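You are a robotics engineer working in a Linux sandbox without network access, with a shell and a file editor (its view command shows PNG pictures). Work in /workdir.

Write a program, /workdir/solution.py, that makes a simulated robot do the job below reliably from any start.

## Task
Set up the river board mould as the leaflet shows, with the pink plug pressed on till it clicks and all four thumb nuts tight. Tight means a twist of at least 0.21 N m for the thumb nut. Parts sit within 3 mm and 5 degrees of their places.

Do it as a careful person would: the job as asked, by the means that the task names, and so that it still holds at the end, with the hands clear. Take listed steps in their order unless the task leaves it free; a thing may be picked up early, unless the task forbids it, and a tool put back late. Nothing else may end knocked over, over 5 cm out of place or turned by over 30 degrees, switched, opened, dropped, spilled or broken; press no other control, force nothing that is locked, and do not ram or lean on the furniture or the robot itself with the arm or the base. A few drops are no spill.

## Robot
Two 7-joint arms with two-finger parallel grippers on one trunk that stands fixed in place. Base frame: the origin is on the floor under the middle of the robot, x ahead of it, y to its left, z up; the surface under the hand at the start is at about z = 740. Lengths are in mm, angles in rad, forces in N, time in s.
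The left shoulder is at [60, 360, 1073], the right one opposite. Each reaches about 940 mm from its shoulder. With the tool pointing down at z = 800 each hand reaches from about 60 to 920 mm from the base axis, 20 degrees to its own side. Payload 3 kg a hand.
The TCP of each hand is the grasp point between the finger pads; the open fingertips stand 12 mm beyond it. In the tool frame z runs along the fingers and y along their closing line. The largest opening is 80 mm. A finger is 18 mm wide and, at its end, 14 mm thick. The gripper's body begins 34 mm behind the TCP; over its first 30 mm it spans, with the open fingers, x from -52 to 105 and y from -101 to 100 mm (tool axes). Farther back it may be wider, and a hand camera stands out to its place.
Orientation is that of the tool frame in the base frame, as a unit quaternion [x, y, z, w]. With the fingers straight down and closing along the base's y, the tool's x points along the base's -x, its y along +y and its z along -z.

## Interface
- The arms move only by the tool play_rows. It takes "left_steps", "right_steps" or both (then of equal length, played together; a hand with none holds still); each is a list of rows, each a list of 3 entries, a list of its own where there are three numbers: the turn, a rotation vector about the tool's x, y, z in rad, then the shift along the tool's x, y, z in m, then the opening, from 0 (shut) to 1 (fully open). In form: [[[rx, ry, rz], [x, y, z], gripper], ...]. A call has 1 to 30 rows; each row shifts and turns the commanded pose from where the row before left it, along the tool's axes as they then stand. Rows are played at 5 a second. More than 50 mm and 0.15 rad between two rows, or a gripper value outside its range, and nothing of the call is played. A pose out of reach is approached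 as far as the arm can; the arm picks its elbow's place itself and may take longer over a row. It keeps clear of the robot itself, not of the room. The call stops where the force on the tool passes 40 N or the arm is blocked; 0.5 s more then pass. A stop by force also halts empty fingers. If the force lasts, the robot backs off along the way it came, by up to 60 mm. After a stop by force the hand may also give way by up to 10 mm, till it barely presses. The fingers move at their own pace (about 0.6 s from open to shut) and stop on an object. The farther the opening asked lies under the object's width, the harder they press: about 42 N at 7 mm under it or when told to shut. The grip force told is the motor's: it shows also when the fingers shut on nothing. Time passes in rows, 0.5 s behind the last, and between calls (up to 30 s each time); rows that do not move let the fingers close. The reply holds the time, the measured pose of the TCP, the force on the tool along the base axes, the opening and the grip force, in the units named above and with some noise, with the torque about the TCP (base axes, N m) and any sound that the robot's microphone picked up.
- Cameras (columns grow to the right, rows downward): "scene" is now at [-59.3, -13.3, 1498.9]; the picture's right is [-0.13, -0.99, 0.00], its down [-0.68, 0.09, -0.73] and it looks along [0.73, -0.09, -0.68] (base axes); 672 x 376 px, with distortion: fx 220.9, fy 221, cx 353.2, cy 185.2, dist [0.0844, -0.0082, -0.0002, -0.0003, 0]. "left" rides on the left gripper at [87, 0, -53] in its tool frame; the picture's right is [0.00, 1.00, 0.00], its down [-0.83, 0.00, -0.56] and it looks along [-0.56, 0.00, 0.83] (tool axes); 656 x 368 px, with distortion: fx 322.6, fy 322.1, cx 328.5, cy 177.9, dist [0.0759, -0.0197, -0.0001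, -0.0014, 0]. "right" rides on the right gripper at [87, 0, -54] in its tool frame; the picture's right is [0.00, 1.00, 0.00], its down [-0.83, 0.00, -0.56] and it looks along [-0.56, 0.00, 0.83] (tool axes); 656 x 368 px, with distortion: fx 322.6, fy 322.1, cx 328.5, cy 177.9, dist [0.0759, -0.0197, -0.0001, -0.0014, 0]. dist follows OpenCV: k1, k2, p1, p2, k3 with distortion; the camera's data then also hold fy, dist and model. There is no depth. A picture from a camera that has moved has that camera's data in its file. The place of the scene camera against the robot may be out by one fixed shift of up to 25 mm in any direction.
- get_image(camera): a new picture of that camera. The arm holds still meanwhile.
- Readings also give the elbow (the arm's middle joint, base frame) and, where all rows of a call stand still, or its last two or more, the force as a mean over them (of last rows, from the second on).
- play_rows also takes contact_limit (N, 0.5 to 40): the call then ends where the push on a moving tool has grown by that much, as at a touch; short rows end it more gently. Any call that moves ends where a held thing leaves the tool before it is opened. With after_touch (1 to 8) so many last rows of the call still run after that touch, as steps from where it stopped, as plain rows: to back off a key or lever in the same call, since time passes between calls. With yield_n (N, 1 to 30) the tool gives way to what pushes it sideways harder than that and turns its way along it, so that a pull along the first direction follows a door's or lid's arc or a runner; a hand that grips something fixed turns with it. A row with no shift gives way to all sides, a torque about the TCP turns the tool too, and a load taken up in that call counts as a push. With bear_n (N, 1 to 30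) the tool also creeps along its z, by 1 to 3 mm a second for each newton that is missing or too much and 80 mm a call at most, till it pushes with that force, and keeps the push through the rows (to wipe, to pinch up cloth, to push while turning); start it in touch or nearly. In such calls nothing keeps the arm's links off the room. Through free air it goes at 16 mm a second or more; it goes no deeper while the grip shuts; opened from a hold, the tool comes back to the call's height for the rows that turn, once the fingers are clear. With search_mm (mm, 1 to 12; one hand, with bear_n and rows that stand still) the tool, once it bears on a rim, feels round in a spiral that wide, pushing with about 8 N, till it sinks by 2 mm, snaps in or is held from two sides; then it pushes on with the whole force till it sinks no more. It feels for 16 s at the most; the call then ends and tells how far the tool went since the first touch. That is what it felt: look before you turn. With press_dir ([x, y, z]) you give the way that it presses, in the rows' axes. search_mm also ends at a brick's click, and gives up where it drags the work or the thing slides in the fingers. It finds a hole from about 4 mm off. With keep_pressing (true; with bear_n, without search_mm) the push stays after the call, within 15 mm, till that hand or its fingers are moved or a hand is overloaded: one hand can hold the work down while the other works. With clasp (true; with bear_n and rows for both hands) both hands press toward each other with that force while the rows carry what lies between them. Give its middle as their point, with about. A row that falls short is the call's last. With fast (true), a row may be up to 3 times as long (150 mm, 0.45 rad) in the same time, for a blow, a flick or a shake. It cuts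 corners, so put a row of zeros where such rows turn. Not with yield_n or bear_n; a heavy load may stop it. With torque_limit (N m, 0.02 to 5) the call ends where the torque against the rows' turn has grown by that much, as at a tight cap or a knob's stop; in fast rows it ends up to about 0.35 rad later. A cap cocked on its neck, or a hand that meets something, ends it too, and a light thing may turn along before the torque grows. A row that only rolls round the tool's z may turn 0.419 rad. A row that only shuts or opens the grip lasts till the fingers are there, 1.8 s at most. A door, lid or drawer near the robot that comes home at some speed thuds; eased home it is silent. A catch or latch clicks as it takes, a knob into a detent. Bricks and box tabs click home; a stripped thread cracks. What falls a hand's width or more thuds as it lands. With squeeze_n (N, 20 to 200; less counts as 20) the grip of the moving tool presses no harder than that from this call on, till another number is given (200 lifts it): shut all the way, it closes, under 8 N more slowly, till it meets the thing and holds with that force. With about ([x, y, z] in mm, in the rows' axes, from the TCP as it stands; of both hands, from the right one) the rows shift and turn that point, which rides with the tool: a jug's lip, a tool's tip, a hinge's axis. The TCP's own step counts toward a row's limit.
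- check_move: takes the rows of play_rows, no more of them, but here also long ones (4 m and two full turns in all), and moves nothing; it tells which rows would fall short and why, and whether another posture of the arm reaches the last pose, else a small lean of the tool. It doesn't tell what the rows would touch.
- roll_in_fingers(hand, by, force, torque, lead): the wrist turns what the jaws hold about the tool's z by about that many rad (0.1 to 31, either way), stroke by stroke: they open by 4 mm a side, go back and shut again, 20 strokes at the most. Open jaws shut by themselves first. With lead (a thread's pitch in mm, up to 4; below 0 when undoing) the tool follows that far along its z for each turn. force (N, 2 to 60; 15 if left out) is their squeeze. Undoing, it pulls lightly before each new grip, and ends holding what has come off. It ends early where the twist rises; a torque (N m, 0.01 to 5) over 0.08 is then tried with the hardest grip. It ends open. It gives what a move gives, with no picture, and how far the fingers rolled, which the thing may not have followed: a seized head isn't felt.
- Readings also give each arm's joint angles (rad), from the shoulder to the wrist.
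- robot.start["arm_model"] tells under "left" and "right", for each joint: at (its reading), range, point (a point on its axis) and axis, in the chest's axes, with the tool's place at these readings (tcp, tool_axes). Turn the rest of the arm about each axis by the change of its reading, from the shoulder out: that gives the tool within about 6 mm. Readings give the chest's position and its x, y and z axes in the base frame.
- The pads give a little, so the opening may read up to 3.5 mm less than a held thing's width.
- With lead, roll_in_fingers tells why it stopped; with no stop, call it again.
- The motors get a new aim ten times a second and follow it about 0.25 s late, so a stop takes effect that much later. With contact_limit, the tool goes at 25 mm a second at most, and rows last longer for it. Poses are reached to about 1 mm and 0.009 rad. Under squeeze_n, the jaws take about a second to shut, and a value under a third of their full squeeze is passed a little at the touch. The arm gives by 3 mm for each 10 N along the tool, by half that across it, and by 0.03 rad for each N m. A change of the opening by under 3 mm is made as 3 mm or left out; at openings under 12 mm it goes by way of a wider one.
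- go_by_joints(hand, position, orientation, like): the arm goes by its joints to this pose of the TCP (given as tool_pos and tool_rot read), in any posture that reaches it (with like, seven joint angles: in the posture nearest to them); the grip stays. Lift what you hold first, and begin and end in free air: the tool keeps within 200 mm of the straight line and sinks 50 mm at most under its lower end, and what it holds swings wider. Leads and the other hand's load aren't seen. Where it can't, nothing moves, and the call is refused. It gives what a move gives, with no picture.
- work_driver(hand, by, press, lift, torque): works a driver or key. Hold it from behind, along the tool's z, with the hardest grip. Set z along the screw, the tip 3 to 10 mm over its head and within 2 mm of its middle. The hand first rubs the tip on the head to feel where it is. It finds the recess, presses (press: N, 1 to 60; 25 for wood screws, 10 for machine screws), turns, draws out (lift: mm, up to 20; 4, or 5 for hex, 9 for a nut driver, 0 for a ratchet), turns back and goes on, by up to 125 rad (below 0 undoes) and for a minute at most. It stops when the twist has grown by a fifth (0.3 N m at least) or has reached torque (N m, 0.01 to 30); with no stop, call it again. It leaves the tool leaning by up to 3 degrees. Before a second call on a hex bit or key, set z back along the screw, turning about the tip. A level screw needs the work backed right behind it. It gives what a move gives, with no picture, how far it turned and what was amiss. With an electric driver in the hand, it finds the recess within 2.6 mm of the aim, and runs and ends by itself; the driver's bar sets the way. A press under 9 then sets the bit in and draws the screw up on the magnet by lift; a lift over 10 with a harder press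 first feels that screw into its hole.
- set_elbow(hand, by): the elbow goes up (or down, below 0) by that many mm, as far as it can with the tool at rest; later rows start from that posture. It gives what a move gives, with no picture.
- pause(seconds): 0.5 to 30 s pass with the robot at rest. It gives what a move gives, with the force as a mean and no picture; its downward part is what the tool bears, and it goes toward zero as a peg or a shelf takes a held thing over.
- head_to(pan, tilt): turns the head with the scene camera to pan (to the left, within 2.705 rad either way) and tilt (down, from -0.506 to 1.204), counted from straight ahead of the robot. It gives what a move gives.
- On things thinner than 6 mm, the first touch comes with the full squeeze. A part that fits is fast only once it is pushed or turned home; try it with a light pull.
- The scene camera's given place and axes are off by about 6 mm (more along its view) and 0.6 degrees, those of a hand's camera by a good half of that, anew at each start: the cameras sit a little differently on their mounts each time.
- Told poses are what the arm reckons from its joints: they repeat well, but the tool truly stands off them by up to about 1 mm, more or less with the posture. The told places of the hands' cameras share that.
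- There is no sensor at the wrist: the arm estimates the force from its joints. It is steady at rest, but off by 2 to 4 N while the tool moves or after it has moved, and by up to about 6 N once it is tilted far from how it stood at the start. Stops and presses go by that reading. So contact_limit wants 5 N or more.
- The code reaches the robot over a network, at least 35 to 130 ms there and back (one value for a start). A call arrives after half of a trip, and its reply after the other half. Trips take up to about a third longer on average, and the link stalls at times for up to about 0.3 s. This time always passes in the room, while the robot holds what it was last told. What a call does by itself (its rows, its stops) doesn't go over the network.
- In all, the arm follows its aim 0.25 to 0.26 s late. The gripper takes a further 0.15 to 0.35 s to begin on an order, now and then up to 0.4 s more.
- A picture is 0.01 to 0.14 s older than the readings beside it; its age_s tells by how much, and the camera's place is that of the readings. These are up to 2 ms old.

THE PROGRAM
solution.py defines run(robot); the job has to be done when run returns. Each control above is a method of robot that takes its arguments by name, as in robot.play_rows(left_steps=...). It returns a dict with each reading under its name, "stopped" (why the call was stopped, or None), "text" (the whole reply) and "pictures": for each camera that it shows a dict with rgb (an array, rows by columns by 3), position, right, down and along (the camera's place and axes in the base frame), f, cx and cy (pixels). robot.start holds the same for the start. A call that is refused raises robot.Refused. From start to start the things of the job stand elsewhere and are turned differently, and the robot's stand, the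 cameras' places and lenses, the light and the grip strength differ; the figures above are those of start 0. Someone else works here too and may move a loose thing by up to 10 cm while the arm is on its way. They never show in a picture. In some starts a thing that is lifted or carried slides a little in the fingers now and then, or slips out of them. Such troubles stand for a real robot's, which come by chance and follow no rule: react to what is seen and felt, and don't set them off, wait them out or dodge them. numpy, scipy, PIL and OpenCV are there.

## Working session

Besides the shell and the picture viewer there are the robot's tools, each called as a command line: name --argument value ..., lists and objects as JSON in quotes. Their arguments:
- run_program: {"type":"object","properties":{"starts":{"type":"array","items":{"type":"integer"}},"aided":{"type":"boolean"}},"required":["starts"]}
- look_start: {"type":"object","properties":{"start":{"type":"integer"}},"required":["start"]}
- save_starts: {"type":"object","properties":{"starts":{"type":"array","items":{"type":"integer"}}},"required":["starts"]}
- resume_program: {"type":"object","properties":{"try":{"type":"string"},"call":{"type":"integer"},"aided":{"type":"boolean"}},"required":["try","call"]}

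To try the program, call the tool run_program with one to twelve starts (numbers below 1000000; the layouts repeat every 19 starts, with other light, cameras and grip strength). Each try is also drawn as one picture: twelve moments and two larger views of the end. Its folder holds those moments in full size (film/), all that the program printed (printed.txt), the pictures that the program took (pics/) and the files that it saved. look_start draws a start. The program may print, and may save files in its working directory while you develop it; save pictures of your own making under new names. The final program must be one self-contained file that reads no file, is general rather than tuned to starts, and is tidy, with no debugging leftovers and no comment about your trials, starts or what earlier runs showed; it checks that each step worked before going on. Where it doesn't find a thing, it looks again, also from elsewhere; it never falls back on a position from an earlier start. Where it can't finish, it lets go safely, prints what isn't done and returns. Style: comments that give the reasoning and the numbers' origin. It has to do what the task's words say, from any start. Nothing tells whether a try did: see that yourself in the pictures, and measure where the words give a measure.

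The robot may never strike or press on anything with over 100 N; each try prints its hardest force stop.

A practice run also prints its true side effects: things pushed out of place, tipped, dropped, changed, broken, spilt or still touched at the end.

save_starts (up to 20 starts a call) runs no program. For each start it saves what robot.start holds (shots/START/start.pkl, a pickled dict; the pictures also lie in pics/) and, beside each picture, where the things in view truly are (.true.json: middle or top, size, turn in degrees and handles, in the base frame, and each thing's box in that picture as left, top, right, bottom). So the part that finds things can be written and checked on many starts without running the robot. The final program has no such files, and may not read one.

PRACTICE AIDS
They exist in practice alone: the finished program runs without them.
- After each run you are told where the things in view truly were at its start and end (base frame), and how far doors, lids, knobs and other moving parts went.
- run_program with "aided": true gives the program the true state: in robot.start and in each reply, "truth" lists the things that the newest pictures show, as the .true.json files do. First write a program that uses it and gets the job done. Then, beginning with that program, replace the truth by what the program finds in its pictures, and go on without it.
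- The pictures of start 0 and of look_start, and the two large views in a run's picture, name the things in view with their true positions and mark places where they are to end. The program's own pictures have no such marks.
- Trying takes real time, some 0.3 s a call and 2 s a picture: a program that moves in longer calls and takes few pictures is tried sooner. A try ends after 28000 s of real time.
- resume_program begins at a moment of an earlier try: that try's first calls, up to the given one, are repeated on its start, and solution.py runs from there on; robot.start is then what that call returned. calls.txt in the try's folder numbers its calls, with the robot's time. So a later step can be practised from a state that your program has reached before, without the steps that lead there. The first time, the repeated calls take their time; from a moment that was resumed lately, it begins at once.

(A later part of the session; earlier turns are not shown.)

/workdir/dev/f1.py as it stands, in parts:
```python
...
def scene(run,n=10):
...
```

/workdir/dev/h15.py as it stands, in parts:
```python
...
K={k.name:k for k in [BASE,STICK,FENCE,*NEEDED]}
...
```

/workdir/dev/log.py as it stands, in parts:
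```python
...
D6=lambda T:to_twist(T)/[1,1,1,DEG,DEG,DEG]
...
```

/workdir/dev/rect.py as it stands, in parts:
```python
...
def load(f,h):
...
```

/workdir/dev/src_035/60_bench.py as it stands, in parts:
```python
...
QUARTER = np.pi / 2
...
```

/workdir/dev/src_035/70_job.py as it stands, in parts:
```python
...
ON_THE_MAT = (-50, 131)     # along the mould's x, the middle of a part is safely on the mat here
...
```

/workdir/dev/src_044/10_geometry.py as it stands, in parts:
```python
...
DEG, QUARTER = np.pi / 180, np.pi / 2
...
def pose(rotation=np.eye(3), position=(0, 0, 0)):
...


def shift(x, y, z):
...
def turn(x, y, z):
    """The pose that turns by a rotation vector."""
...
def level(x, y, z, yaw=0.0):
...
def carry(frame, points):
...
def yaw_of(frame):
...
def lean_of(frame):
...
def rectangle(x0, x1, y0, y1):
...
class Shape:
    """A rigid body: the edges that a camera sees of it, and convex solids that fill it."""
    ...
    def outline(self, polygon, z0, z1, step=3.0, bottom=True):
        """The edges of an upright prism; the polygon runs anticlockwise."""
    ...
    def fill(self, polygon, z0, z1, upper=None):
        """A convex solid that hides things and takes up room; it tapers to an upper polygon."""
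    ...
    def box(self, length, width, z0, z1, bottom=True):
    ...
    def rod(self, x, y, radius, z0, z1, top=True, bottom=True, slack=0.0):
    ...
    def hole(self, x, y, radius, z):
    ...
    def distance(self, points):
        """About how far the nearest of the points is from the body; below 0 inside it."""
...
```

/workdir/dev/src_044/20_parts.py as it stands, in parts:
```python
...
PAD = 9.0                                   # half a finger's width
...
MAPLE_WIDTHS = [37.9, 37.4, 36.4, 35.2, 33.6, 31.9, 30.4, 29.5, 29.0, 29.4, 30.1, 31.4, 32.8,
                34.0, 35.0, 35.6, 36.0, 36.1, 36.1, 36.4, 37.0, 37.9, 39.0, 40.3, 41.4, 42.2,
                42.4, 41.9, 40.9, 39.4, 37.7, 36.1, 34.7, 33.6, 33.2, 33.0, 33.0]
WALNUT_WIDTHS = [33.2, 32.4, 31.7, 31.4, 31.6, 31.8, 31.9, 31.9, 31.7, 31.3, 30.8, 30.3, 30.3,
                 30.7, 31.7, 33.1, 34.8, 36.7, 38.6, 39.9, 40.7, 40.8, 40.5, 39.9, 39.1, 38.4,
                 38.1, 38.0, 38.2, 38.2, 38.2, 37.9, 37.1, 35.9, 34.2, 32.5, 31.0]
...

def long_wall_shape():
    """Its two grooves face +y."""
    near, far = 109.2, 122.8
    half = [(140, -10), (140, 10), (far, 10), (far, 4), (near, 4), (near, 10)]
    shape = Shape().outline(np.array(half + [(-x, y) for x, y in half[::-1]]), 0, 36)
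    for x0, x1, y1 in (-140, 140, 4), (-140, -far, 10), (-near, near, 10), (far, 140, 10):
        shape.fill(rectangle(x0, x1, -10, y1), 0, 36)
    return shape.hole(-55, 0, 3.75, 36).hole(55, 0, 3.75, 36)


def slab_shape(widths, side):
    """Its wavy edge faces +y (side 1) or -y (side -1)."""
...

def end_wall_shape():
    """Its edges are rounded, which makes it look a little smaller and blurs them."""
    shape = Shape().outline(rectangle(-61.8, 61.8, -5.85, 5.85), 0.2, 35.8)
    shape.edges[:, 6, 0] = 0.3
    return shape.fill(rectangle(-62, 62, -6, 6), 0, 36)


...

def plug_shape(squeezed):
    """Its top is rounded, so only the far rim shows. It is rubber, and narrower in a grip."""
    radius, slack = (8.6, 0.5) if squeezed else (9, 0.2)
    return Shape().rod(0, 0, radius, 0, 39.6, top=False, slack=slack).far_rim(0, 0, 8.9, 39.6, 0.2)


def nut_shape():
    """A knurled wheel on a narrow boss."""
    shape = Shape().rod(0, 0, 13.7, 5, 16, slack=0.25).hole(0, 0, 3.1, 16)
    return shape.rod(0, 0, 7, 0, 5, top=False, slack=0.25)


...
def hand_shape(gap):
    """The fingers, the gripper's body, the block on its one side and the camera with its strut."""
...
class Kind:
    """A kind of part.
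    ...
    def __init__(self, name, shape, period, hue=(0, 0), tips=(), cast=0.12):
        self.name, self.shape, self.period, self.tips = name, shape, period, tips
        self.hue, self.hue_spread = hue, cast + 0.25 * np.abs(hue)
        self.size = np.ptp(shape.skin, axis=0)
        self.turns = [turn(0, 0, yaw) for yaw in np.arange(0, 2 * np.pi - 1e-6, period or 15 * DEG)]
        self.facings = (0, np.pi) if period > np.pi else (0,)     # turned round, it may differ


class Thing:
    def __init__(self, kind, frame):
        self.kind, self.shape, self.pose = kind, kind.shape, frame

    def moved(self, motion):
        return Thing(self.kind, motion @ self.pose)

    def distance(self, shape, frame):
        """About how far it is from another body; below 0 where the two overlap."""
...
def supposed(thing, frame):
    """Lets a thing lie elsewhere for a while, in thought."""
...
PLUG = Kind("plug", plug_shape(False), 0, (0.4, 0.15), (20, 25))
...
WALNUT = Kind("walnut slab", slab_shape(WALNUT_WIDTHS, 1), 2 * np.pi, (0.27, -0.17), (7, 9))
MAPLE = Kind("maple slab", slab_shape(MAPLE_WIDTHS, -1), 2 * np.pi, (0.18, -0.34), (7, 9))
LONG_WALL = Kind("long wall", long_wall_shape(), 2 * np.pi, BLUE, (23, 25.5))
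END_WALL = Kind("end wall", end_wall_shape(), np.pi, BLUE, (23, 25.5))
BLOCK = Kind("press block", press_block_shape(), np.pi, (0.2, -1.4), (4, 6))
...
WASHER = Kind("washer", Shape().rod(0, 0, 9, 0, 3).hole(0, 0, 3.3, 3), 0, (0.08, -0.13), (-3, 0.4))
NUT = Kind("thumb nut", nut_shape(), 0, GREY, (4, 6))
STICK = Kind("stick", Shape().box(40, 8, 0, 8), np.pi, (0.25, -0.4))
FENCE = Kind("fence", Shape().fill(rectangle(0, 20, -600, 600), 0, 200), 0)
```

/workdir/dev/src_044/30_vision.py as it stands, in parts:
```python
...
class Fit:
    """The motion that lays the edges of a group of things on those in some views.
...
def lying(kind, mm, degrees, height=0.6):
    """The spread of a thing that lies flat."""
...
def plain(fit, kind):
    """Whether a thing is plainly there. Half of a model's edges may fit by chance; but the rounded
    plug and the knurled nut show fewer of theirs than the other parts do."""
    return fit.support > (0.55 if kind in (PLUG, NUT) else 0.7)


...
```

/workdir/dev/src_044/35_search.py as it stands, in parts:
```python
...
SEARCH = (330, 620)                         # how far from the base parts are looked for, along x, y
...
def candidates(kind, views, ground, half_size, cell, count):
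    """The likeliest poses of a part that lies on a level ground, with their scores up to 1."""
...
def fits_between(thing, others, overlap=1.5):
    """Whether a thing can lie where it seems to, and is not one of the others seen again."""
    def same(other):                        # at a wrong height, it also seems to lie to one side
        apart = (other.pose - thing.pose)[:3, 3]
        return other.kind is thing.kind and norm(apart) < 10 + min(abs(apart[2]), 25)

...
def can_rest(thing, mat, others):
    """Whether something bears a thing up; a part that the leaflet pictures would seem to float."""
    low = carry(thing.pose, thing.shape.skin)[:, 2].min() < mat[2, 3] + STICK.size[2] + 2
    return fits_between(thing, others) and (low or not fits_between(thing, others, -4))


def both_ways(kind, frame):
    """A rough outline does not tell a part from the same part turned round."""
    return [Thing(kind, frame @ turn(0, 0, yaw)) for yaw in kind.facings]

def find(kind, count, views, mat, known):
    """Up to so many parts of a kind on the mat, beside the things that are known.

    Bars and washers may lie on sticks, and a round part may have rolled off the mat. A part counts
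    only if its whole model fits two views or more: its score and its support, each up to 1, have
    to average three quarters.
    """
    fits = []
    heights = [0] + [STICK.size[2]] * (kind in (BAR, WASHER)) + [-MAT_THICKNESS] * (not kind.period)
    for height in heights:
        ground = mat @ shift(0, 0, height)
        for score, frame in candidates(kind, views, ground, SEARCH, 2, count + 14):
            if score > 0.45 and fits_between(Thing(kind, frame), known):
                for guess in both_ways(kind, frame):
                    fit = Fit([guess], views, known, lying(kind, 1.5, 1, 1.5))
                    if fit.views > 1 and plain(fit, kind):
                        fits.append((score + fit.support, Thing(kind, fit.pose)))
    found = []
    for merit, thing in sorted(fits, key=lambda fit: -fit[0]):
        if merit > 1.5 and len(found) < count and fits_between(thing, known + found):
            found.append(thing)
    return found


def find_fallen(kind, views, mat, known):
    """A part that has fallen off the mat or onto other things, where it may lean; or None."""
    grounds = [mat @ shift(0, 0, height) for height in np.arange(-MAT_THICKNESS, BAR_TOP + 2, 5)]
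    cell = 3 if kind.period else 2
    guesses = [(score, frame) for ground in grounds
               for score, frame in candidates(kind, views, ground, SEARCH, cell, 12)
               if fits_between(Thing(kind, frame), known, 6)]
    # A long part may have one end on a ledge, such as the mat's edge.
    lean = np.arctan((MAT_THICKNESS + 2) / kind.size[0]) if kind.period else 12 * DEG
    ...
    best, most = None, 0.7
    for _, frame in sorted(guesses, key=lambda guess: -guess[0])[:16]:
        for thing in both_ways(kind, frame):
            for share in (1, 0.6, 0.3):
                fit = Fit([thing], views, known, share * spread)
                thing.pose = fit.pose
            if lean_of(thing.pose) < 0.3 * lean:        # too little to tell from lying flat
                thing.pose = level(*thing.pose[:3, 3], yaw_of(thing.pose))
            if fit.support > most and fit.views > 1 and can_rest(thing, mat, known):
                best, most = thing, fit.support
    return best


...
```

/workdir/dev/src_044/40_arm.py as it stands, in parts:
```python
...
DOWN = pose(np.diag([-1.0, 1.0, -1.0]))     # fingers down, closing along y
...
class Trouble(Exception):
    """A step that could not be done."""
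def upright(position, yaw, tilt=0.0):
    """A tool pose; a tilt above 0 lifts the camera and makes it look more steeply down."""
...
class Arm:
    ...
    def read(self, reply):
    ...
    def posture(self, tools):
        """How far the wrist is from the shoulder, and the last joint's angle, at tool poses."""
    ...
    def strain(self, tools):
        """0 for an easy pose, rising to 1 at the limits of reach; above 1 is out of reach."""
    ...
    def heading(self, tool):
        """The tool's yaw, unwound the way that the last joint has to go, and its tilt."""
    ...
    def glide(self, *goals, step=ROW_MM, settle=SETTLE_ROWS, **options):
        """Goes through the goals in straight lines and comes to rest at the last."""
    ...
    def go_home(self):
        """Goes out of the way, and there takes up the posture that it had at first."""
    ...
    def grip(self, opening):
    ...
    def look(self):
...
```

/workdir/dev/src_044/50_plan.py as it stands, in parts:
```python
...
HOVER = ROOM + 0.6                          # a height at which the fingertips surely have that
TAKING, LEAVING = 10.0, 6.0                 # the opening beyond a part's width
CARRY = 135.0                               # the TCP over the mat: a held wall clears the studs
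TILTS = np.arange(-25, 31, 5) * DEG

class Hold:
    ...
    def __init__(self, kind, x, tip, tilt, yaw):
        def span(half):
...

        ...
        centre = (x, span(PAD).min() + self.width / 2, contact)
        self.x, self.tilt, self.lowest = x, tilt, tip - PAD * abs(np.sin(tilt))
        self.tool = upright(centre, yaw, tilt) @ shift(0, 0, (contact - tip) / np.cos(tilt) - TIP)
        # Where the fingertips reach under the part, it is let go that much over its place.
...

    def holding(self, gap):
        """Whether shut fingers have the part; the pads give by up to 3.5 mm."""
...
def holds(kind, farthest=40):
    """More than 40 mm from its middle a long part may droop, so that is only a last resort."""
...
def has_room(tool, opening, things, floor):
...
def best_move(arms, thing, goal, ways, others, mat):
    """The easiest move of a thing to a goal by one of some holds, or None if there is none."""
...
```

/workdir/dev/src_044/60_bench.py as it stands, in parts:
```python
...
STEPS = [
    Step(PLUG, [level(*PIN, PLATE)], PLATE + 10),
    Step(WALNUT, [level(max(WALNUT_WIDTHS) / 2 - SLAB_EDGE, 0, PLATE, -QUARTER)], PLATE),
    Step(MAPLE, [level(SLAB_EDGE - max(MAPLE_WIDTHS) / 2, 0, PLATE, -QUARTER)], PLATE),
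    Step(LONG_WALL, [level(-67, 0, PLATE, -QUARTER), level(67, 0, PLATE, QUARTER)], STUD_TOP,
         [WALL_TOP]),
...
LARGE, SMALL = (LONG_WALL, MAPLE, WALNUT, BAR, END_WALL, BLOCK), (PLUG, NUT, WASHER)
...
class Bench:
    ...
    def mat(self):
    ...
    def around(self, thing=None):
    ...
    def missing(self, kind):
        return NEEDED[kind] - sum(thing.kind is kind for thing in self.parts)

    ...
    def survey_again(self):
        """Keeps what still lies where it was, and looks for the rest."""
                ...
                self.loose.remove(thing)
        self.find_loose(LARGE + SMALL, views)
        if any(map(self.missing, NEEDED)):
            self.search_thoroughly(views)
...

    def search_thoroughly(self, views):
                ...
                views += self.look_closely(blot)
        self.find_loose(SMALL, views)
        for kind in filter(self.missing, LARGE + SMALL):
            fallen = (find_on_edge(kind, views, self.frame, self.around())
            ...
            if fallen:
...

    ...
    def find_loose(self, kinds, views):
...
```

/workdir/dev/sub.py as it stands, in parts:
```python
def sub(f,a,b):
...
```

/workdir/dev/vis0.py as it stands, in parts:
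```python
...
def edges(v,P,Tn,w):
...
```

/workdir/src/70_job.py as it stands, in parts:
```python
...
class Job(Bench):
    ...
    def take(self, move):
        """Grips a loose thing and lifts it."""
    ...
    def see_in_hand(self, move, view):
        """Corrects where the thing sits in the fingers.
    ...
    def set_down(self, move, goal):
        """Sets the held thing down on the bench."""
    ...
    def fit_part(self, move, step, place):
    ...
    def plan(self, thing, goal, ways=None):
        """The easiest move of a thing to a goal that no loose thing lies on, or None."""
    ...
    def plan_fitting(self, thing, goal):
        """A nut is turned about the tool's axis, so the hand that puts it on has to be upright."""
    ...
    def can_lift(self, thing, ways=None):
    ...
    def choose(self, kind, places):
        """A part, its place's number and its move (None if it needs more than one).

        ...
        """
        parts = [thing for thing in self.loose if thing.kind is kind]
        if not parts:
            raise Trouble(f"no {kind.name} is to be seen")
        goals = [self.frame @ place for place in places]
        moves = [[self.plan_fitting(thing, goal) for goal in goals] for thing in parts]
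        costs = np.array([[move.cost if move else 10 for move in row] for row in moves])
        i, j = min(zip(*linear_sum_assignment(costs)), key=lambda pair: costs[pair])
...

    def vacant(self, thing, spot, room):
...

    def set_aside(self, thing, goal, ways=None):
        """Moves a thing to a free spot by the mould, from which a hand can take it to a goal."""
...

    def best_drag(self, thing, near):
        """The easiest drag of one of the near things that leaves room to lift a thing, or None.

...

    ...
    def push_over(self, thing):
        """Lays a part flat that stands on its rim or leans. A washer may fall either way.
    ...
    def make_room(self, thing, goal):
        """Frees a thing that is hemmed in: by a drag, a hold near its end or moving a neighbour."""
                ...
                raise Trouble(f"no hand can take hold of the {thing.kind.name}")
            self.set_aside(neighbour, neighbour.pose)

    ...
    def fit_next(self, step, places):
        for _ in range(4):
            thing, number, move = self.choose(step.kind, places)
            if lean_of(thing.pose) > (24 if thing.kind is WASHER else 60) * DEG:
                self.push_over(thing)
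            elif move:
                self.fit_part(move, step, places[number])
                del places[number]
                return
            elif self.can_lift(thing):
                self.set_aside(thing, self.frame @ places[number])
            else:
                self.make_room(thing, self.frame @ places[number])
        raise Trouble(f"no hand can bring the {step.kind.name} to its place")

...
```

```bash
cd /workdir
cat > /tmp/e.py <<'E'
exec(open('/workdir/dev/sub.py').read())
sub('20_parts.py','''def end_wall_shape():
    """Its edges are rounded, which makes it look a little smaller and blurs them."""
    shape = Shape().outline(rectangle(-61.8, 61.8, -5.85, 5.85), 0.2, 35.8)
    shape.edges[:, 6, 0] = 0.3
    return shape.fill(rectangle(-62, 62, -6, 6), 0, 36)
''','''def end_wall_shape(width, height):
    """Its edges are rounded, which makes it look a little smaller and blurs them."""
    half = width / 2
    shape = Shape().outline(rectangle(-61.8, 61.8, 0.15 - half, half - 0.15), 0.2, height - 0.2)
    shape.edges[:, 6, 0] = 0.3
    return shape.fill(rectangle(-62, 62, -half, half), 0, height)
''')
sub('20_parts.py','end_wall_shape(), np.pi','end_wall_shape(12, 36), np.pi')
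sub('20_parts.py','''def long_wall_shape():
    """Its two grooves face +y."""
    near, far = 109.2, 122.8
    half = [(140, -10), (140, 10), (far, 10), (far, 4), (near, 4), (near, 10)]
    shape = Shape().outline(np.array(half + [(-x, y) for x, y in half[::-1]]), 0, 36)
''','''def mirrored(half):
    """A polygon from the corners of its half at +x."""
    return np.array(half + [(-x, y) for x, y in half[::-1]])


def long_wall_shape():
    """Its two grooves face +y."""
    near, far = 109.2, 122.8
    shape = Shape().outline(
        mirrored([(140, -10), (140, 10), (far, 10), (far, 4), (near, 4), (near, 10)]), 0, 36)
''')
sub('20_parts.py','''def plug_shape(squeezed):''','''def block_on_side_shape():
    shape = Shape().outline(mirrored([(53, -8), (53, 8), (29, 8), (29, 2)]), 0, 24)
    for x0, x1, y1 in (-53, 53, 2), (-53, -29, 8), (29, 53, 8):
        shape.fill(rectangle(x0, x1, -8, y1), 0, 24)
    return shape


def block_on_back_shape():
    shape = Shape()
    for x0, x1, z1 in (-29, 29, 10), (-53, -29, 16), (29, 53, 16):
        shape.outline(rectangle(x0, x1, -12, 12), 0, z1).fill(rectangle(x0, x1, -12, 12), 0, z1)
    return shape


def plug_shape(squeezed):''')
sub('20_parts.py','''def nut_shape():
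    """A knurled wheel on a narrow boss."""
    shape = Shape().rod(0, 0, 13.7, 5, 16, slack=0.25).hole(0, 0, 3.1, 16)
    return shape.rod(0, 0, 7, 0, 5, top=False, slack=0.25)
''','''def nut_shape(upright):
    """A knurled wheel on a narrow boss."""
    wheel, boss = ((5, 16), (0, 5)) if upright else ((0, 11), (11, 16))
    shape = Shape().rod(0, 0, 13.7, *wheel, slack=0.25).hole(0, 0, 3.1, 16)
    return shape.rod(0, 0, 7, *boss, top=not upright, slack=0.25)
''')
sub('20_parts.py','nut_shape(), 0','nut_shape(True), 0')
sub('20_parts.py','''turned round, it may differ
''','''turned round, it may differ
        self.upright, self.stances = self, [self]

    def may_lie(self, roll, shape, period, tips):
        """Adds a stance in which a fall may leave the part: rolled so far about its length."""
        other = Kind(self.name, shape, period, self.hue, tips)
        other.upright, other.roll = self, roll
        other.righted = (shift(0, 0, other.size[2] / 2) @ turn(roll, 0, 0)
                         @ shift(0, 0, -self.size[2] / 2))        # the upright frame in its own
        self.stances.append(other)
''')
sub('20_parts.py','''0, 200), 0)''','''0, 200), 0)
# Walls, bars and washers are the same upside down. The grooves of a long wall that lies on its
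# side are left out: which way they face is seen once it stands again.
LONG_WALL.may_lie(QUARTER, Shape().box(280, 36, 0, 20), np.pi, (5, 8))
END_WALL.may_lie(QUARTER, end_wall_shape(36, 12), np.pi, (2.5, 4))
WALNUT.may_lie(np.pi, slab_shape(WALNUT_WIDTHS, -1), 2 * np.pi, WALNUT.tips)
MAPLE.may_lie(np.pi, slab_shape(MAPLE_WIDTHS, 1), 2 * np.pi, MAPLE.tips)
BLOCK.may_lie(QUARTER, block_on_side_shape(), 2 * np.pi, (11, 13))
BLOCK.may_lie(np.pi, block_on_back_shape(), np.pi, (2.5, 4))
NUT.may_lie(np.pi, nut_shape(False), 0, (2.5, 4))''')
sub('30_vision.py','0.55 if kind in (PLUG, NUT)','0.55 if kind.upright in (PLUG, NUT)')
sub('35_search.py','return other.kind is thing.kind and norm(apart) < 10 + min(abs(apart[2]), 25)','''return (other.kind.upright is thing.kind.upright
                and norm(apart) < 10 + min(abs(apart[2]), 25))''')
sub('35_search.py','''    for height in heights:
        ground = mat @ shift(0, 0, height)
        for score, frame in candidates(kind, views, ground, SEARCH, 2, count + 14):
            if score > 0.45 and fits_between(Thing(kind, frame), known):
                for guess in both_ways(kind, frame):
                    fit = Fit([guess], views, known, lying(kind, 1.5, 1, 1.5))
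                    if fit.views > 1 and plain(fit, kind):
                        fits.append((score + fit.support, Thing(kind, fit.pose)))
''','''    for stance, height in itertools.product(kind.stances, heights):
        ground = mat @ shift(0, 0, height)
        for score, frame in candidates(stance, views, ground, SEARCH, 2, count + 14):
            if score > 0.45 and fits_between(Thing(stance, frame), known):
                for guess in both_ways(stance, frame):
                    fit = Fit([guess], views, known, lying(kind, 1.5, 1, 1.5))
                    if fit.views > 1 and plain(fit, kind):
                        fits.append((score + fit.support, Thing(stance, fit.pose)))
''')
sub('60_bench.py','sum(thing.kind is kind for thing in self.parts)','sum(thing.kind.upright is kind for thing in self.parts)')
E
python3 /tmp/e.py
cat > dev/i3.py <<'E'
# the state and views of the first thorough survey after the last slip of a run
__name__='x'; exec(open('/workdir/dev/h15.py').read())
def after_slip(d,k=0):
    run='%d_%s'%(int(d[:3]),d.split('start')[1]); L=open('/workdir/runs/%s/log.txt'%d).read().split('\n')
    s,R,arms,V=scene(run); idx={r['id']:i for i,r in enumerate(R['views'])}
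    g=next(l for l in L if l.startswith('# gains'))
    for n,x in zip(('right','left'),re.findall(r'\[(.*?)\]',g)): arms[n].gain=np.array(x.split(),np.float32)
    i=max(i for i,l in enumerate(L) if 'TROUBLE' in l and 'slipped' in l)
    m=[m for m in (re.match(r'  fit (\d+) approach',x) for x in L[:i]) if m][-1]; f=R['fits'][int(m[1])]
    T=[Thing(K[n],p) for n,p in f['others']]; base=T[0]; fixed=[t for t in T if t.kind in(STICK,FENCE)]
    mould=[t for t in T if t not in fixed and abs((inverse(base.pose)@t.pose)[0,3])<75 and abs((inverse(base.pose)@t.pose)[1,3])<125]
    S=[[]]
    for l in L[i:]:
        if re.match(r'\d+ image (left|right)',l): S[-1].append(int(l.split()[0]))
        elif l.startswith('# stock'): S.append([])
    return K[f['group'][0][0]],[V[idx[j]]() for j in S[k]],mould,[t for t in T if t not in fixed+mould],fixed
E
cat > dev/i4.py <<'E'
exec(open('/workdir/dev/i3.py').read())
for d in ('044_start78','044_start83'):
  for k in (0,1):
    kind,views,mould,loose,fixed=after_slip(d,k); t0=time.time(); known=mould+loose
    for t in find(kind,1,views[:6],mould[0].pose,known): print(d,k,t.kind.name,kind.stances.index(t.kind),D6(inverse(mould[0].pose)@t.pose),Fit([t],views[:6],known,lying(kind,.5,.5)).support,time.time()-t0)
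for d in ('044_start87','044_start88'):
    kind,views,mould,loose,fixed=after_slip(d,0)
    for t in mould[1:]:
        f=Fit([t],views,mould+loose,lying(t.kind,3,2)); print(d,t.kind.name,D6(inverse(mould[0].pose)@f.pose),round(f.support,2))
E
python3 dev/i4.py
```

```text
044_start78 0 long wall 1 [ 45.37 207.23  -0.2   -0.01   0.    -0.  ] 0.9404072361331995 16.359471082687378
044_start78 1 long wall 1 [ 45.17 207.47   1.04  -0.01   0.     0.05] 0.9673719223305958 12.73307490348816
044_start83 0 end wall 1 [  85.43 -282.73   -0.48   -0.01    0.01  164.49] 0.9511376188866532 5.838057994842529
044_start87 plug [  0.34 -90.27  20.51  -0.    -0.     0.  ] 0.98
044_start87 walnut slab [-35.98  -1.15  20.51  -0.03  -0.02 -89.07] 0.91
044_start87 maple slab [ 35.94  -0.48  20.85  -0.    -0.01 -90.95] 0.82
044_start87 long wall [67.62 -0.41 20.94  0.01 -0.01 89.43] 0.96
044_start88 plug [  0.75 -90.9   20.6   -0.     0.    -0.  ] 0.98
044_start88 walnut slab [-35.01   0.52  20.76  -0.05  -0.04 -89.7 ] 0.92
```

```bash
cd /workdir; cat > dev/i5.py <<'E'
exec(open('/workdir/dev/i3.py').read())
kind,views,mould,loose,fixed=after_slip('044_start83',1); known=mould+loose; mat=mould[0].pose; st=kind.stances[1]
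for sc,fr in candidates(st,views[:6],mat,SEARCH,2,6):
    f=Fit([Thing(st,fr)],views[:6],known,lying(kind,1.5,1,1.5)); print(round(sc,2),D6(inverse(mat)@fr),fits_between(Thing(st,fr),known),round(f.support,2),f.views,D6(inverse(mat)@f.pose))
for k in (0,1):
  kind,views,mould,loose,fixed=after_slip('044_start87',k); known=mould+loose; mat=mould[0].pose; st=kind.stances[1]; t0=time.time()
  G=[(sc,fr) for h in np.arange(-12,68,5) for sc,fr in candidates(st,views,mat@shift(0,0,h),SEARCH,3,12)]
  G.sort(key=lambda g:-g[0]); print(time.time()-t0)
  for sc,fr in G[:14]: print(round(sc,2),D6(inverse(mat)@fr),fits_between(Thing(st,fr),known,6))
E
python3 dev/i5.py
```

```text
0.79 [  82.   -282.      0.     -0.     -0.    164.91] True 0.99 1 [  82.86 -283.05    0.73    0.      0.    164.74]
0.62 [-54.    92.     0.     0.    -0.    89.62] False 0.27 0 [-53.32  91.57   0.03   0.     0.    89.35]
0.6 [-56.    44.     0.     0.    -0.    89.62] False 0.0 0 [-56.    44.     0.     0.    -0.    89.62]
0.59 [-56.    82.     0.     0.    -0.    89.62] False 0.0 0 [-56.    82.     0.     0.    -0.    89.62]
0.58 [120.    38.     0.    -0.    -0.    93.21] True 0.0 0 [120.    38.     0.    -0.    -0.    93.21]
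0.57 [124.   -10.     0.     0.    -0.    89.62] True 0.0 0 [124.   -10.     0.     0.    -0.    89.62]
22.528032541275024
0.73 [  3.   132.    18.    -0.    -0.    90.23] True
0.72 [  3.   126.    13.    -0.    -0.    90.23] False
0.72 [  3.   129.    23.    -0.    -0.    90.23] True
0.71 [  3.   126.     8.    -0.    -0.    90.23] False
0.7 [  3.   108.    18.    -0.    -0.    90.23] True
0.69 [  0.   129.    28.    -0.    -0.    90.23] True
0.69 [  3.   108.    23.    -0.    -0.    90.23] True
0.68 [  3.   129.     3.    -0.    -0.    90.23] False
0.67 [  0.   129.    33.    -0.    -0.    90.23] True
0.65 [ 0.   99.   28.   -0.   -0.   90.23] True
0.64 [ -3.   132.    38.    -0.    -0.    90.23] True
0.63 [  6.   129.    -2.    -0.    -0.    90.23] False
0.6 [  6.   129.    -7.    -0.    -0.    90.23] False
0.59 [ -6.   132.    43.    -0.    -0.    90.23] True
22.39168643951416
0.76 [  3.   126.    18.    -0.    -0.    90.23] True
0.76 [  3.   129.    13.    -0.    -0.    90.23] False
0.75 [  3.   129.     8.    -0.    -0.    90.23] False
0.73 [  3.   126.    23.    -0.    -0.    90.23] True
0.72 [  3.   108.    18.    -0.    -0.    90.23] True
0.72 [  3.   129.     3.    -0.    -0.    90.23] False
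0.71 [  3.   111.    13.    -0.    -0.    90.23] False
0.7 [  3.   108.    23.    -0.    -0.    90.23] True
0.68 [  0.   126.    28.    -0.    -0.    90.23] True
0.66 [  3.   129.    -2.    -0.    -0.    90.23] False
0.66 [ 0.   99.   28.   -0.   -0.   90.23] True
0.66 [ -3.   129.    33.    -0.    -0.    92.67] True
0.65 [ -3.   129.    38.    -0.    -0.    92.67] True
0.65 [  3.   111.     3.    -0.    -0.    90.23] False
```

```bash
cd /workdir; cat > dev/i5.py <<'E'
exec(open('/workdir/dev/i3.py').read())
for k in (0,1):
  kind,views,mould,loose,fixed=after_slip('044_start87',k); known=mould+loose; mat=mould[0].pose; st=kind.stances[1]
  for y,z in ((132,18),(129,23),(108,18),(129,28),(99,28)):
   for name,leans,sp in (('A',[0],[2.5,2.5,3,10,2.9,2]),('B',[0],[3,2.5,4,6,6,1.5]),('C',[-8,8],[2.5,2.5,3,10,2.9,2])):
    for l in leans:
      t=Thing(st,mat@level(3,y,z,90.2*DEG)@turn(0,l*DEG,0)); t0=time.time()
      for share in (1,.6,.3):
        f=Fit([t],views,known,share*np.array(sp)*[1,1,1,DEG,DEG,DEG]); t.pose=f.pose
      print(k,y,z,name,l,round(f.support,2),(inverse(mat)@t.pose)[:3,3],np.degrees(Rotation.from_matrix((inverse(mat)@t.pose)[:3,:3]).as_euler('ZYX')),can_rest(t,mat,known),'%.1f'%(time.time()-t0))
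E
python3 dev/i5.py
```

```text
0 132 18 A 0 0.94 [  2.3  126.54  22.5 ] [90.03  7.78 -0.26] False 0.8
0 132 18 B 0 0.93 [  2.28 126.52  22.58] [90.02  7.79 -0.18] False 0.9
0 132 18 C -8 0.94 [  2.28 126.45  22.2 ] [90.04  7.88 -0.58] False 0.8
0 132 18 C 8 0.94 [  2.3  126.46  22.38] [90.04  7.8  -0.42] False 0.8
0 129 23 A 0 0.94 [  2.29 126.46  22.31] [90.02  7.84 -0.6 ] False 0.9
0 129 23 B 0 0.93 [  2.14 126.48  22.02] [89.99  7.84 -0.44] False 1.0
0 129 23 C -8 0.93 [  2.3  126.52  22.59] [90.02  7.76 -0.2 ] False 1.0
0 129 23 C 8 0.94 [  2.29 126.51  22.46] [90.04  7.8  -0.27] False 0.8
0 108 18 A 0 0.81 [  2.2  108.47  25.3 ] [89.97  7.79  0.04] False 0.9
0 108 18 B 0 0.82 [  2.24 109.44  24.38] [90.05  7.83 -0.52] False 0.9
0 108 18 C -8 0.8 [  2.25 104.    25.98] [89.97  7.57  0.14] False 0.8
0 108 18 C 8 0.82 [  2.12 109.54  24.99] [90.    8.04 -0.05] False 0.8
0 129 28 A 0 0.93 [  2.28 126.53  22.59] [90.02  7.79 -0.17] False 0.8
0 129 28 B 0 0.94 [  2.24 126.49  22.35] [90.05  7.85 -0.24] False 0.9
0 129 28 C -8 0.93 [  2.29 126.51  22.58] [90.02  7.77 -0.15] False 0.8
0 129 28 C 8 0.94 [  2.31 126.52  22.51] [90.03  7.79 -0.33] False 0.8
0 99 28 A 0 0.81 [ 2.17 96.06 26.69] [90.03  7.96 -0.13] False 0.8
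0 99 28 B 0 0.8 [  2.19 100.87  25.93] [90.06  7.97 -0.1 ] False 0.8
0 99 28 C -8 0.81 [  2.27 101.38  25.97] [90.    7.86 -0.51] False 0.8
0 99 28 C 8 0.79 [ 2.14 99.61 26.68] [89.94  7.88  0.06] False 0.8
1 132 18 A 0 0.95 [  1.99 126.48  22.12] [89.96  7.71 -0.19] False 0.7
1 132 18 B 0 0.95 [  2.  126.5  22.1] [89.97  7.7  -0.19] False 0.8
1 132 18 C -8 0.95 [  1.99 126.5   22.11] [89.96  7.71 -0.18] False 0.7
1 132 18 C 8 0.95 [  1.99 126.46  22.14] [89.97  7.71 -0.19] False 0.7
1 129 23 A 0 0.95 [  1.99 126.5   22.11] [89.96  7.7  -0.18] False 0.7
1 129 23 B 0 0.95 [  1.99 126.49  22.11] [89.96  7.7  -0.18] False 0.7
1 129 23 C -8 0.95 [  1.98 126.46  22.14] [89.96  7.71 -0.17] False 0.7
1 129 23 C 8 0.95 [  1.99 126.45  22.14] [89.96  7.71 -0.17] False 0.7
1 108 18 A 0 0.86 [  1.99 109.23  24.36] [89.97  7.7  -0.18] False 0.7
1 108 18 B 0 0.84 [  1.99 107.71  24.6 ] [89.97  7.55 -0.21] False 0.7
1 108 18 C -8 0.84 [  1.96 106.58  24.79] [89.96  7.67 -0.13] False 0.7
1 108 18 C 8 0.86 [  1.95 109.52  24.44] [89.95  7.78 -0.12] False 0.7
1 129 28 A 0 0.95 [  1.99 126.51  22.11] [89.96  7.7  -0.18] False 0.7
1 129 28 B 0 0.95 [  1.99 126.49  22.11] [89.96  7.71 -0.18] False 0.7
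1 129 28 C -8 0.95 [  1.99 126.49  22.11] [89.96  7.7  -0.18] False 0.7
1 129 28 C 8 0.95 [  1.99 126.49  22.11] [89.97  7.7  -0.19] False 0.7
1 99 28 A 0 0.85 [ 1.95 95.79 26.22] [89.96  7.65 -0.14] False 0.7
1 99 28 B 0 0.85 [ 1.97 95.79 26.19] [89.96  7.63 -0.14] False 0.7
1 99 28 C -8 0.85 [ 1.94 95.79 26.23] [89.95  7.65 -0.13] False 0.7
1 99 28 C 8 0.85 [ 1.95 99.13 25.78] [89.95  7.7  -0.11] False 0.7
```

```bash
cd /workdir; cat > /tmp/e.py <<'E'
exec(open('/workdir/dev/sub.py').read())
# finding
sub('35_search.py','''    cell = 3 if kind.period else 2
    guesses = [(score, frame) for ground in grounds
               for score, frame in candidates(kind, views, ground, SEARCH, cell, 12)
               if fits_between(Thing(kind, frame), known, 6)]
''','''    cell, guesses = 3 if kind.period else 2, []
    for stance in kind.stances:
        likely = [(score, frame) for ground in grounds
                  for score, frame in candidates(stance, views, ground, SEARCH, cell, 12)
                  if fits_between(Thing(stance, frame), known, 6)]
        for _, frame in sorted(likely, key=lambda guess: -guess[0])[:16]:
            guesses += both_ways(stance, frame)
''')
sub('35_search.py','''    for _, frame in sorted(guesses, key=lambda guess: -guess[0])[:16]:
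        for thing in both_ways(kind, frame):
            for share in (1, 0.6, 0.3):
                fit = Fit([thing], views, known, share * spread)
                thing.pose = fit.pose
            if lean_of(thing.pose) < 0.3 * lean:        # too little to tell from lying flat
                thing.pose = level(*thing.pose[:3, 3], yaw_of(thing.pose))
            if fit.support > most and fit.views > 1 and can_rest(thing, mat, known):
                best, most = thing, fit.support
''','''    for thing in guesses:
        for share in (1, 0.6, 0.3):
            fit = Fit([thing], views, known, share * spread)
            thing.pose = fit.pose
        if lean_of(thing.pose) < 0.3 * lean:            # too little to tell from lying flat
            thing.pose = level(*thing.pose[:3, 3], yaw_of(thing.pose))
        if fit.support > most and fit.views > 1 and can_rest(thing, mat, known):
            best, most = thing, fit.support
''')
sub('35_search.py','''    """Whether something bears a thing up; a part that the leaflet pictures would seem to float."""
    low = carry(thing.pose, thing.shape.skin)[:, 2].min() < mat[2, 3] + STICK.size[2] + 2
    return fits_between(thing, others) and (low or not fits_between(thing, others, -4))
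''','''    """Whether something bears a thing up; a part that the leaflet pictures would seem to float.

    A long part may have pushed others a little aside in its fall.
    """
    low = carry(thing.pose, thing.shape.skin)[:, 2].min() < mat[2, 3] + STICK.size[2] + 2
    return (fits_between(thing, others, 5 if thing.kind.period else 1.5)
            and (low or not fits_between(thing, others, -4)))
''')
sub('60_bench.py','''        self.find_loose(SMALL, views)
        for kind in filter(self.missing, LARGE + SMALL):''','''        self.find_loose(LARGE + SMALL, views)
        for kind in filter(self.missing, LARGE + SMALL):''')
E
python3 /tmp/e.py
cat > dev/i5.py <<'E'
exec(open('/workdir/dev/i3.py').read())
for d,k in (('044_start87',0),('044_start88',0),('044_start88',1),('044_start87',2)):
  kind,views,mould,loose,fixed=after_slip(d,k); known=mould+loose; mat=mould[0].pose; t0=time.time()
  print(d,k,'find',find(kind,1,views,mat,known))
  t=find_fallen(kind,views,mat,known)
  print(d,k,t and (kind.stances.index(t.kind),(inverse(mat)@t.pose)[:3,3],np.degrees(Rotation.from_matrix((inverse(mat)@t.pose)[:3,:3]).as_euler('ZYX')),[round(o.distance(t.shape,t.pose),1) for o in mould]),'%.1f'%(time.time()-t0),flush=True)
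E
python3 dev/i5.py
```

```text
044_start87 0 find []
044_start87 0 (1, array([  2.3 , 126.48,  22.24]), array([90.04,  7.85, -0.62]), [np.float64(0.2), 35.0, np.float64(0.8), np.float64(-2.1), 35.0]) 104.6
044_start88 0 find []
044_start88 0 (1, array([ 42.07, -40.99,  20.38]), array([-79.31,   0.  ,   0.  ]), [np.float64(0.4), np.float64(20.1), np.float64(21.9)]) 114.8
044_start88 1 find []
044_start88 1 (1, array([ 42.23, -41.31,  20.27]), array([-79.31,   0.  ,   0.  ]), [np.float64(0.3), np.float64(20.2), np.float64(22.0)]) 124.3
044_start87 2 find []
044_start87 2 (1, array([  1.96, 126.44,  22.05]), array([89.97,  7.76, -0.06]), [np.float64(0.2), 35.0, np.float64(0.3), np.float64(-1.8), 35.0]) 107.3
```

```bash
cd /workdir; cat > /tmp/e.py <<'E'
exec(open('/workdir/dev/sub.py').read())
sub('50_plan.py','''        self.x, self.tilt, self.lowest = x, tilt, tip - PAD * abs(np.sin(tilt))
''','''        self.x, self.tilt, self.yaw = x, tilt, yaw
        self.lowest = tip - PAD * abs(np.sin(tilt))
''')
sub('50_plan.py','''TAKING, LEAVING = 10.0, 6.0                 # the opening beyond a part's width
''','''TAKING, LEAVING, PASSING = 10.0, 6.0, 16.0  # the opening beyond a part's width
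''')
sub('50_plan.py','''TILTS = np''','''MEETING = (10, 200, 200)                    # in the mould's frame: where the hands pass a part on
TILTS = np''')
open('/workdir/src/50_plan.py','a').write('''

def meeting(lift, place):
    """The pose of a fallen thing in which one hand can offer it to the other.

    It lies along the robot's x, rolled half of its way back: so the hand leans to its own side.
    """
    rolled = turn(-lift.arm.side * lift.thing.kind.roll / 2, 0, 0)
    return shift(*place) @ rolled @ turn(0, 0, -lift.hold.yaw) @ lift.hold.tool @ lift.held


def taking_over(lift, taker, hold):
    """The tool's pose in which the other hand can hold an offered thing the right way up, or None.

    On a long part the hands keep 55 mm apart, as their bodies are 42 mm thick.
    """
    kind, offer = lift.thing.kind, lift.goal @ lift.grasp
    giver = Thing(Kind("hand", hand_shape(round(lift.hold.width + PASSING)), 2 * np.pi), offer)
    tools = [lift.goal @ same @ kind.righted @ spin @ hold.tool
             for same in kind.turns[:2] for spin in kind.upright.turns]
    for tool in sorted(tools, key=lambda tool: abs(taker.posture(tool)[1])):
        apart = abs((tool - offer)[0, 3]) > 55 or not kind.period
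        if (apart and tool[1, 2] * taker.side < 0 and taker.strain(tool) < 0.5
                and has_room(tool, hold.width + PASSING, [giver], 0)):
            return tool
    return None
''')
sub('70_job.py','''        parts = [thing for thing in self.loose if thing.kind is kind]
        if not parts:
            raise Trouble(f"no {kind.name} is to be seen")
        goals = [self.frame @ place for place in places]
        moves = [[self.plan_fitting(thing, goal) for goal in goals] for thing in parts]
''','''        parts = [thing for thing in self.loose if thing.kind.upright is kind]
        if not parts:
            raise Trouble(f"no {kind.name} is to be seen")
        moves = [[self.plan_fitting(thing, self.frame @ place) if thing.kind is kind else None
                  for place in places] for thing in parts]
''')
a=open('/workdir/src/70_job.py').read(); i=a.index('    def set_aside('); j=a.index('    def best_drag(')
a=a[:i]+'''    def best_spot(self, thing, goal, plan):
        """The easiest of a plan's moves to the free spots by the mould, or None.

        From the spot a hand has to be able to lift the thing, and to take it to a goal if given.
        """
        options = []
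        grid = itertools.product(range(*ON_THE_MAT, 30), range(-260, 261, 40), thing.kind.facings)
        for x, y, yaw in grid:
            spot = self.frame @ level(x, y, 0, yaw)
            if self.vacant(thing, spot, 10):
                with supposed(thing, spot):
                    onward = self.can_lift(thing) if goal is None else self.plan_fitting(thing, goal)
                there = onward and plan(spot)
                if there:
                    options.append((there.cost + onward.cost, there))
        return min(options, key=lambda option: option[0], default=(0, None))[1]

    def set_aside(self, thing, goal=None, ways=None):
        move = self.best_spot(thing, goal, lambda spot: self.plan(thing, spot, ways))
        if not move:
            raise Trouble(f"there is no place to set the {thing.kind.name} down")
        self.take(move)
        self.set_down(move, move.goal)
        thing.pose = shift(0, 0, -move.hold.drop) @ thing.pose

    def plan_passing(self, thing, goal):
        """One hand's move with an overturned thing, the other's, and where that one takes it."""
        kind, others, options = thing.kind, self.around(thing), []
        aside = [hold for hold in holds(kind) if 25 <= abs(hold.x) <= 30 or not kind.period]
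        for giver, taker in itertools.permutations(self.arms):
            lift = best_move([giver], thing, thing.pose, aside, others, self.mat)
            if not lift:
                continue
            lift.goal = meeting(lift, carry(self.frame, MEETING))
            tools = {hold: taking_over(lift, taker, hold) for hold in holds(kind.upright)}
            ways = [hold for hold, tool in tools.items() if tool is not None]
            with supposed(thing, lift.goal):
                landing = ways and self.best_spot(
                    Thing(kind.upright, goal), goal, lambda spot: best_move(
                        [taker], Thing(kind.upright, spot), spot, ways, others, self.mat))
            if landing:
                options.append((lift, landing, tools[landing.hold]))
        return min(options, key=lambda option: option[0].cost + option[1].cost, default=None)

    def turn_over(self, lift, landing, tool):
        """Passes an overturned thing from hand to hand, and sets it down the right way up.

        One hand alone cannot roll it so far: its body would meet the table.
        """
        giver, taker, offer = lift.arm, landing.arm, lift.goal @ lift.grasp
        self.take(lift)
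        giver.move(shift(0, 0, (offer - giver.aim)[2, 3]) @ giver.aim, offer)
        self.see_in_hand(lift, giver.look())
        tool = lift.thing.pose @ inverse(lift.goal) @ tool
        taker.opening = landing.hold.width + PASSING
        taker.move(tool @ shift(0, 0, -120), tool @ shift(0, 0, -35))
        if not taker.glide(tool, step=4, contact_limit=10):
            taker.grip(0)
        passed = taker.opening == 0 and landing.hold.holding(taker.gap)
        if passed:
            giver.load, taker.load = None, landing
        free = lift if passed else landing
        free.arm.grip(free.hold.width + PASSING)
        free.arm.move(free.arm.aim @ shift(0, 0, -120))
        free.arm.go_home()
        if not passed:
            raise Trouble(f"the {taker.name} hand could not take the {lift.thing.kind.name} over")
        self.set_down(landing, landing.goal)
        self.loose.remove(lift.thing)
        self.survey_again()

'''+a[j:]
open('/workdir/src/70_job.py','w').write(a)
sub('70_job.py','self.set_aside(neighbour, neighbour.pose)','self.set_aside(neighbour)')
sub('70_job.py','''        for _ in range(4):
            thing, number, move = self.choose(step.kind, places)
            if lean_of(thing.pose) > (24 if thing.kind is WASHER else 60) * DEG:
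                self.push_over(thing)
            elif move:
                self.fit_part(move, step, places[number])
                del places[number]
                return
            elif self.can_lift(thing):
                self.set_aside(thing, self.frame @ places[number])
            else:
                self.make_room(thing, self.frame @ places[number])
''','''        for _ in range(5):
            thing, number, move = self.choose(step.kind, places)
            goal, passing = self.frame @ places[number], None
            if thing.kind is not step.kind:
                goal, passing = None, self.plan_passing(thing, goal)
            if lean_of(thing.pose) > (24 if thing.kind is WASHER else 60) * DEG:
                self.push_over(thing)
            elif move:
                self.fit_part(move, step, places[number])
                del places[number]
                return
            elif passing:
                self.turn_over(*passing)
            elif self.can_lift(thing):
                self.set_aside(thing, goal)
            else:
                self.make_room(thing, goal)
''')
E
python3 /tmp/e.py; awk 'length>100' src/*.py
cat > dev/i6.py <<'E'
exec(open('/workdir/dev/i3.py').read())
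def mkjob(d,mould,loose,fixed):
    s=int(d.split('start')[1])
    class R: start=pickle.load(open(f'/workdir/shots/{s%19}/start.pkl','rb'))
    j=Job(R); j.mould,j.loose,j.fixed=mould,loose,fixed; return j
def show(j,p):
    if not p: print('  NONE'); return
    l,g,t=p; fr=inverse(j.frame)
    print('  lift',l.arm.name,l.hold.x,round(l.hold.tilt/DEG),'cost %.1f'%l.cost,'offer',(l.goal@l.grasp)[:3,3],l.arm.heading(l.goal@l.grasp)/DEG,l.arm.posture(l.goal@l.grasp))
    print('  take',g.arm.name,g.hold.x,round(g.hold.tilt/DEG),'cost %.1f'%g.cost,t[:3,3],g.arm.heading(t)/DEG,g.arm.posture(t),'spot',D6(fr@g.goal))
if len(sys.argv)>1 and sys.argv[1]=='go':
  for d,st,fr in (('044_start78',1,level(45.4,207,0,0)),('044_start83',1,level(85.4,-282.7,0,164.5*DEG)),('044_start87',1,level(2.3,126.5,22.2,90*DEG)@turn(0,7.8*DEG,0)),('044_start88',1,level(42,-41,20.3,-79.3*DEG))):
    kind,views,mould,loose,fixed=after_slip(d,0); t=Thing(kind.stances[st],mould[0].pose@fr); j=mkjob(d,mould,loose+[t],fixed); t0=time.time()
    step=next(s for s in STEPS if s.kind is kind); pl=[p for p in step.places if not any(m.kind is kind and norm((inverse(j.frame)@m.pose-p)[:3,3])<10 for m in mould)]
    p=j.plan_passing(t,j.frame@pl[0]); print(d,'%.0fs'%(time.time()-t0)); show(j,p)
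E
python3 dev/i6.py go
```

```text
                    onward = self.can_lift(thing) if goal is None else self.plan_fitting(thing, goal)
044_start78 7s
  lift left -25 0 cost 0.7 offer [689.97  57.05 962.23] [ -0. -45.   0.] (np.float64(562.9345414012258), np.float64(0.2128116783618763))
  take right 35 0 cost 0.9 [749.97  40.08 969.3 ] [180. -45.  -0.] (np.float64(650.2633932237793), np.float64(2.846574992328896)) spot [  40. -220.    0.    0.    0.  180.]
044_start83 2s
  lift right -25 0 cost 0.6 offer [705.68  36.22 962.1 ] [ 0. 45.  0.] (np.float64(607.4673672017873), np.float64(-0.3028313056115346))
  take left 35 0 cost 0.9 [765.68  54.25 968.11] [ -0. -45.  -0.] (np.float64(637.1122824453267), np.float64(0.19856630240777573)) spot [-20. 180.   0.   0.   0.   0.]
044_start87 7s
  lift left 25 0 cost 0.7 offer [764.28  74.29 963.53] [  0. -45.   0.] (np.float64(631.6072122366737), np.float64(0.17518388994608713))
  take right -35 0 cost 0.9 [704.28  57.32 970.6 ] [180. -45.  -0.] (np.float64(615.0915295024932), np.float64(2.809012456275396)) spot [  40. -260.    0.   -0.   -0.  180.]
044_start88 15s
  lift right -25 0 cost 2.4 offer [728.91  61.49 955.48] [ 0. 90.  0.] (np.float64(629.0801825768094), np.float64(0.1738646112281126))
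  take left 40 25 cost 3.2 [665.95  78.37 952.15] [-25. -90.  -0.] (np.float64(626.6484346853739), np.float64(-0.1788716955969023)) spot [ 10. 260.   0.   0.  -0.   0.]
```

```bash
cd /workdir; cat > /tmp/e.py <<'E'
exec(open('/workdir/dev/sub.py').read())
a=open('/workdir/src/50_plan.py').read(); i=a.index('def taking_over(')
a=a[:i]+'''def taking_over(lift, taker, hold):
    """The tool's pose in which the other hand can hold an offered thing the right way up, or None.

    It too leans to its own side, with its last joint well off its ends. The hands keep 10 mm
    apart; at a nut, where their fingers cross, there is room for 3 mm only.
    """
    kind, hand = lift.thing.kind, hand_shape(round(hold.width + PASSING))
    giver = Thing(Kind("hand", hand_shape(round(lift.hold.width + PASSING)), np.pi),
                  lift.goal @ lift.grasp)
    for same, spin in itertools.product(kind.turns[:2], kind.upright.turns):
        tool = lift.goal @ same @ kind.righted @ spin @ hold.tool
        if (tool[1, 2] * taker.side < 0 and abs(taker.posture(tool)[1]) < 100 * DEG
                and taker.strain(tool) < 0.5
                and giver.distance(hand, tool) > (10 if kind.period else 3)):
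            return tool
    return None
'''
open('/workdir/src/50_plan.py','w').write(a)
sub('70_job.py','''        aside = [hold for hold in holds(kind) if 25 <= abs(hold.x) <= 30 or not kind.period]
''','''        # Hands at right angles to each other have to share the thing's length between them.
        aside = [hold for hold in holds(kind) if abs(hold.x) >= 25 or kind.roll > QUARTER]
''')
sub('70_job.py','''                    onward = self.can_lift(thing) if goal is None else self.plan_fitting(thing, goal)
''','''                    onward = self.plan_fitting(thing, spot if goal is None else goal)
''')
E
python3 /tmp/e.py; awk 'length>100' src/*.py; python3 dev/i6.py go
```

```text
044_start78 7s
  lift left -25 0 cost 0.7 offer [689.97  57.05 962.23] [ -0. -45.   0.] (np.float64(562.9345414012258), np.float64(0.2128116783618763))
  take right 30 0 cost 0.8 [744.97  40.08 969.3 ] [ 0. 45. -0.] (np.float64(645.609079076312), np.float64(-0.29704741601243523)) spot [  40. -220.    0.    0.    0.    0.]
044_start83 2s
  lift right -25 0 cost 0.6 offer [705.68  36.22 962.1 ] [ 0. 45.  0.] (np.float64(607.4673672017873), np.float64(-0.3028313056115346))
  take left 30 0 cost 0.8 [760.68  54.25 968.11] [  0. -45.  -0.] (np.float64(632.2537626025074), np.float64(0.1999463040045013)) spot [-20. 180.   0.   0.   0.   0.]
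044_start87 4s
  lift left 25 0 cost 0.7 offer [764.28  74.29 963.53] [  0. -45.   0.] (np.float64(631.6072122366737), np.float64(0.17518388994608713))
  take right -30 0 cost 0.8 [709.28  57.32 970.6 ] [ 0. 45. -0.] (np.float64(619.6571194158165), np.float64(-0.33020255519659747)) spot [ 10. 180.   0.   0.   0.   0.]
044_start88 14s
  lift right -10 0 cost 0.5 offer [713.91  61.49 955.28] [ 0. 90.  0.] (np.float64(615.2506420339704), np.float64(0.17806528218671724))
  take left 20 0 cost 4.6 [683.91  81.49 953.34] [ -0. -90.  -0.] (np.float64(552.0660101065185), np.float64(-0.1894280782933575)) spot [-50. 260.   0.   0.   0. 180.]
```

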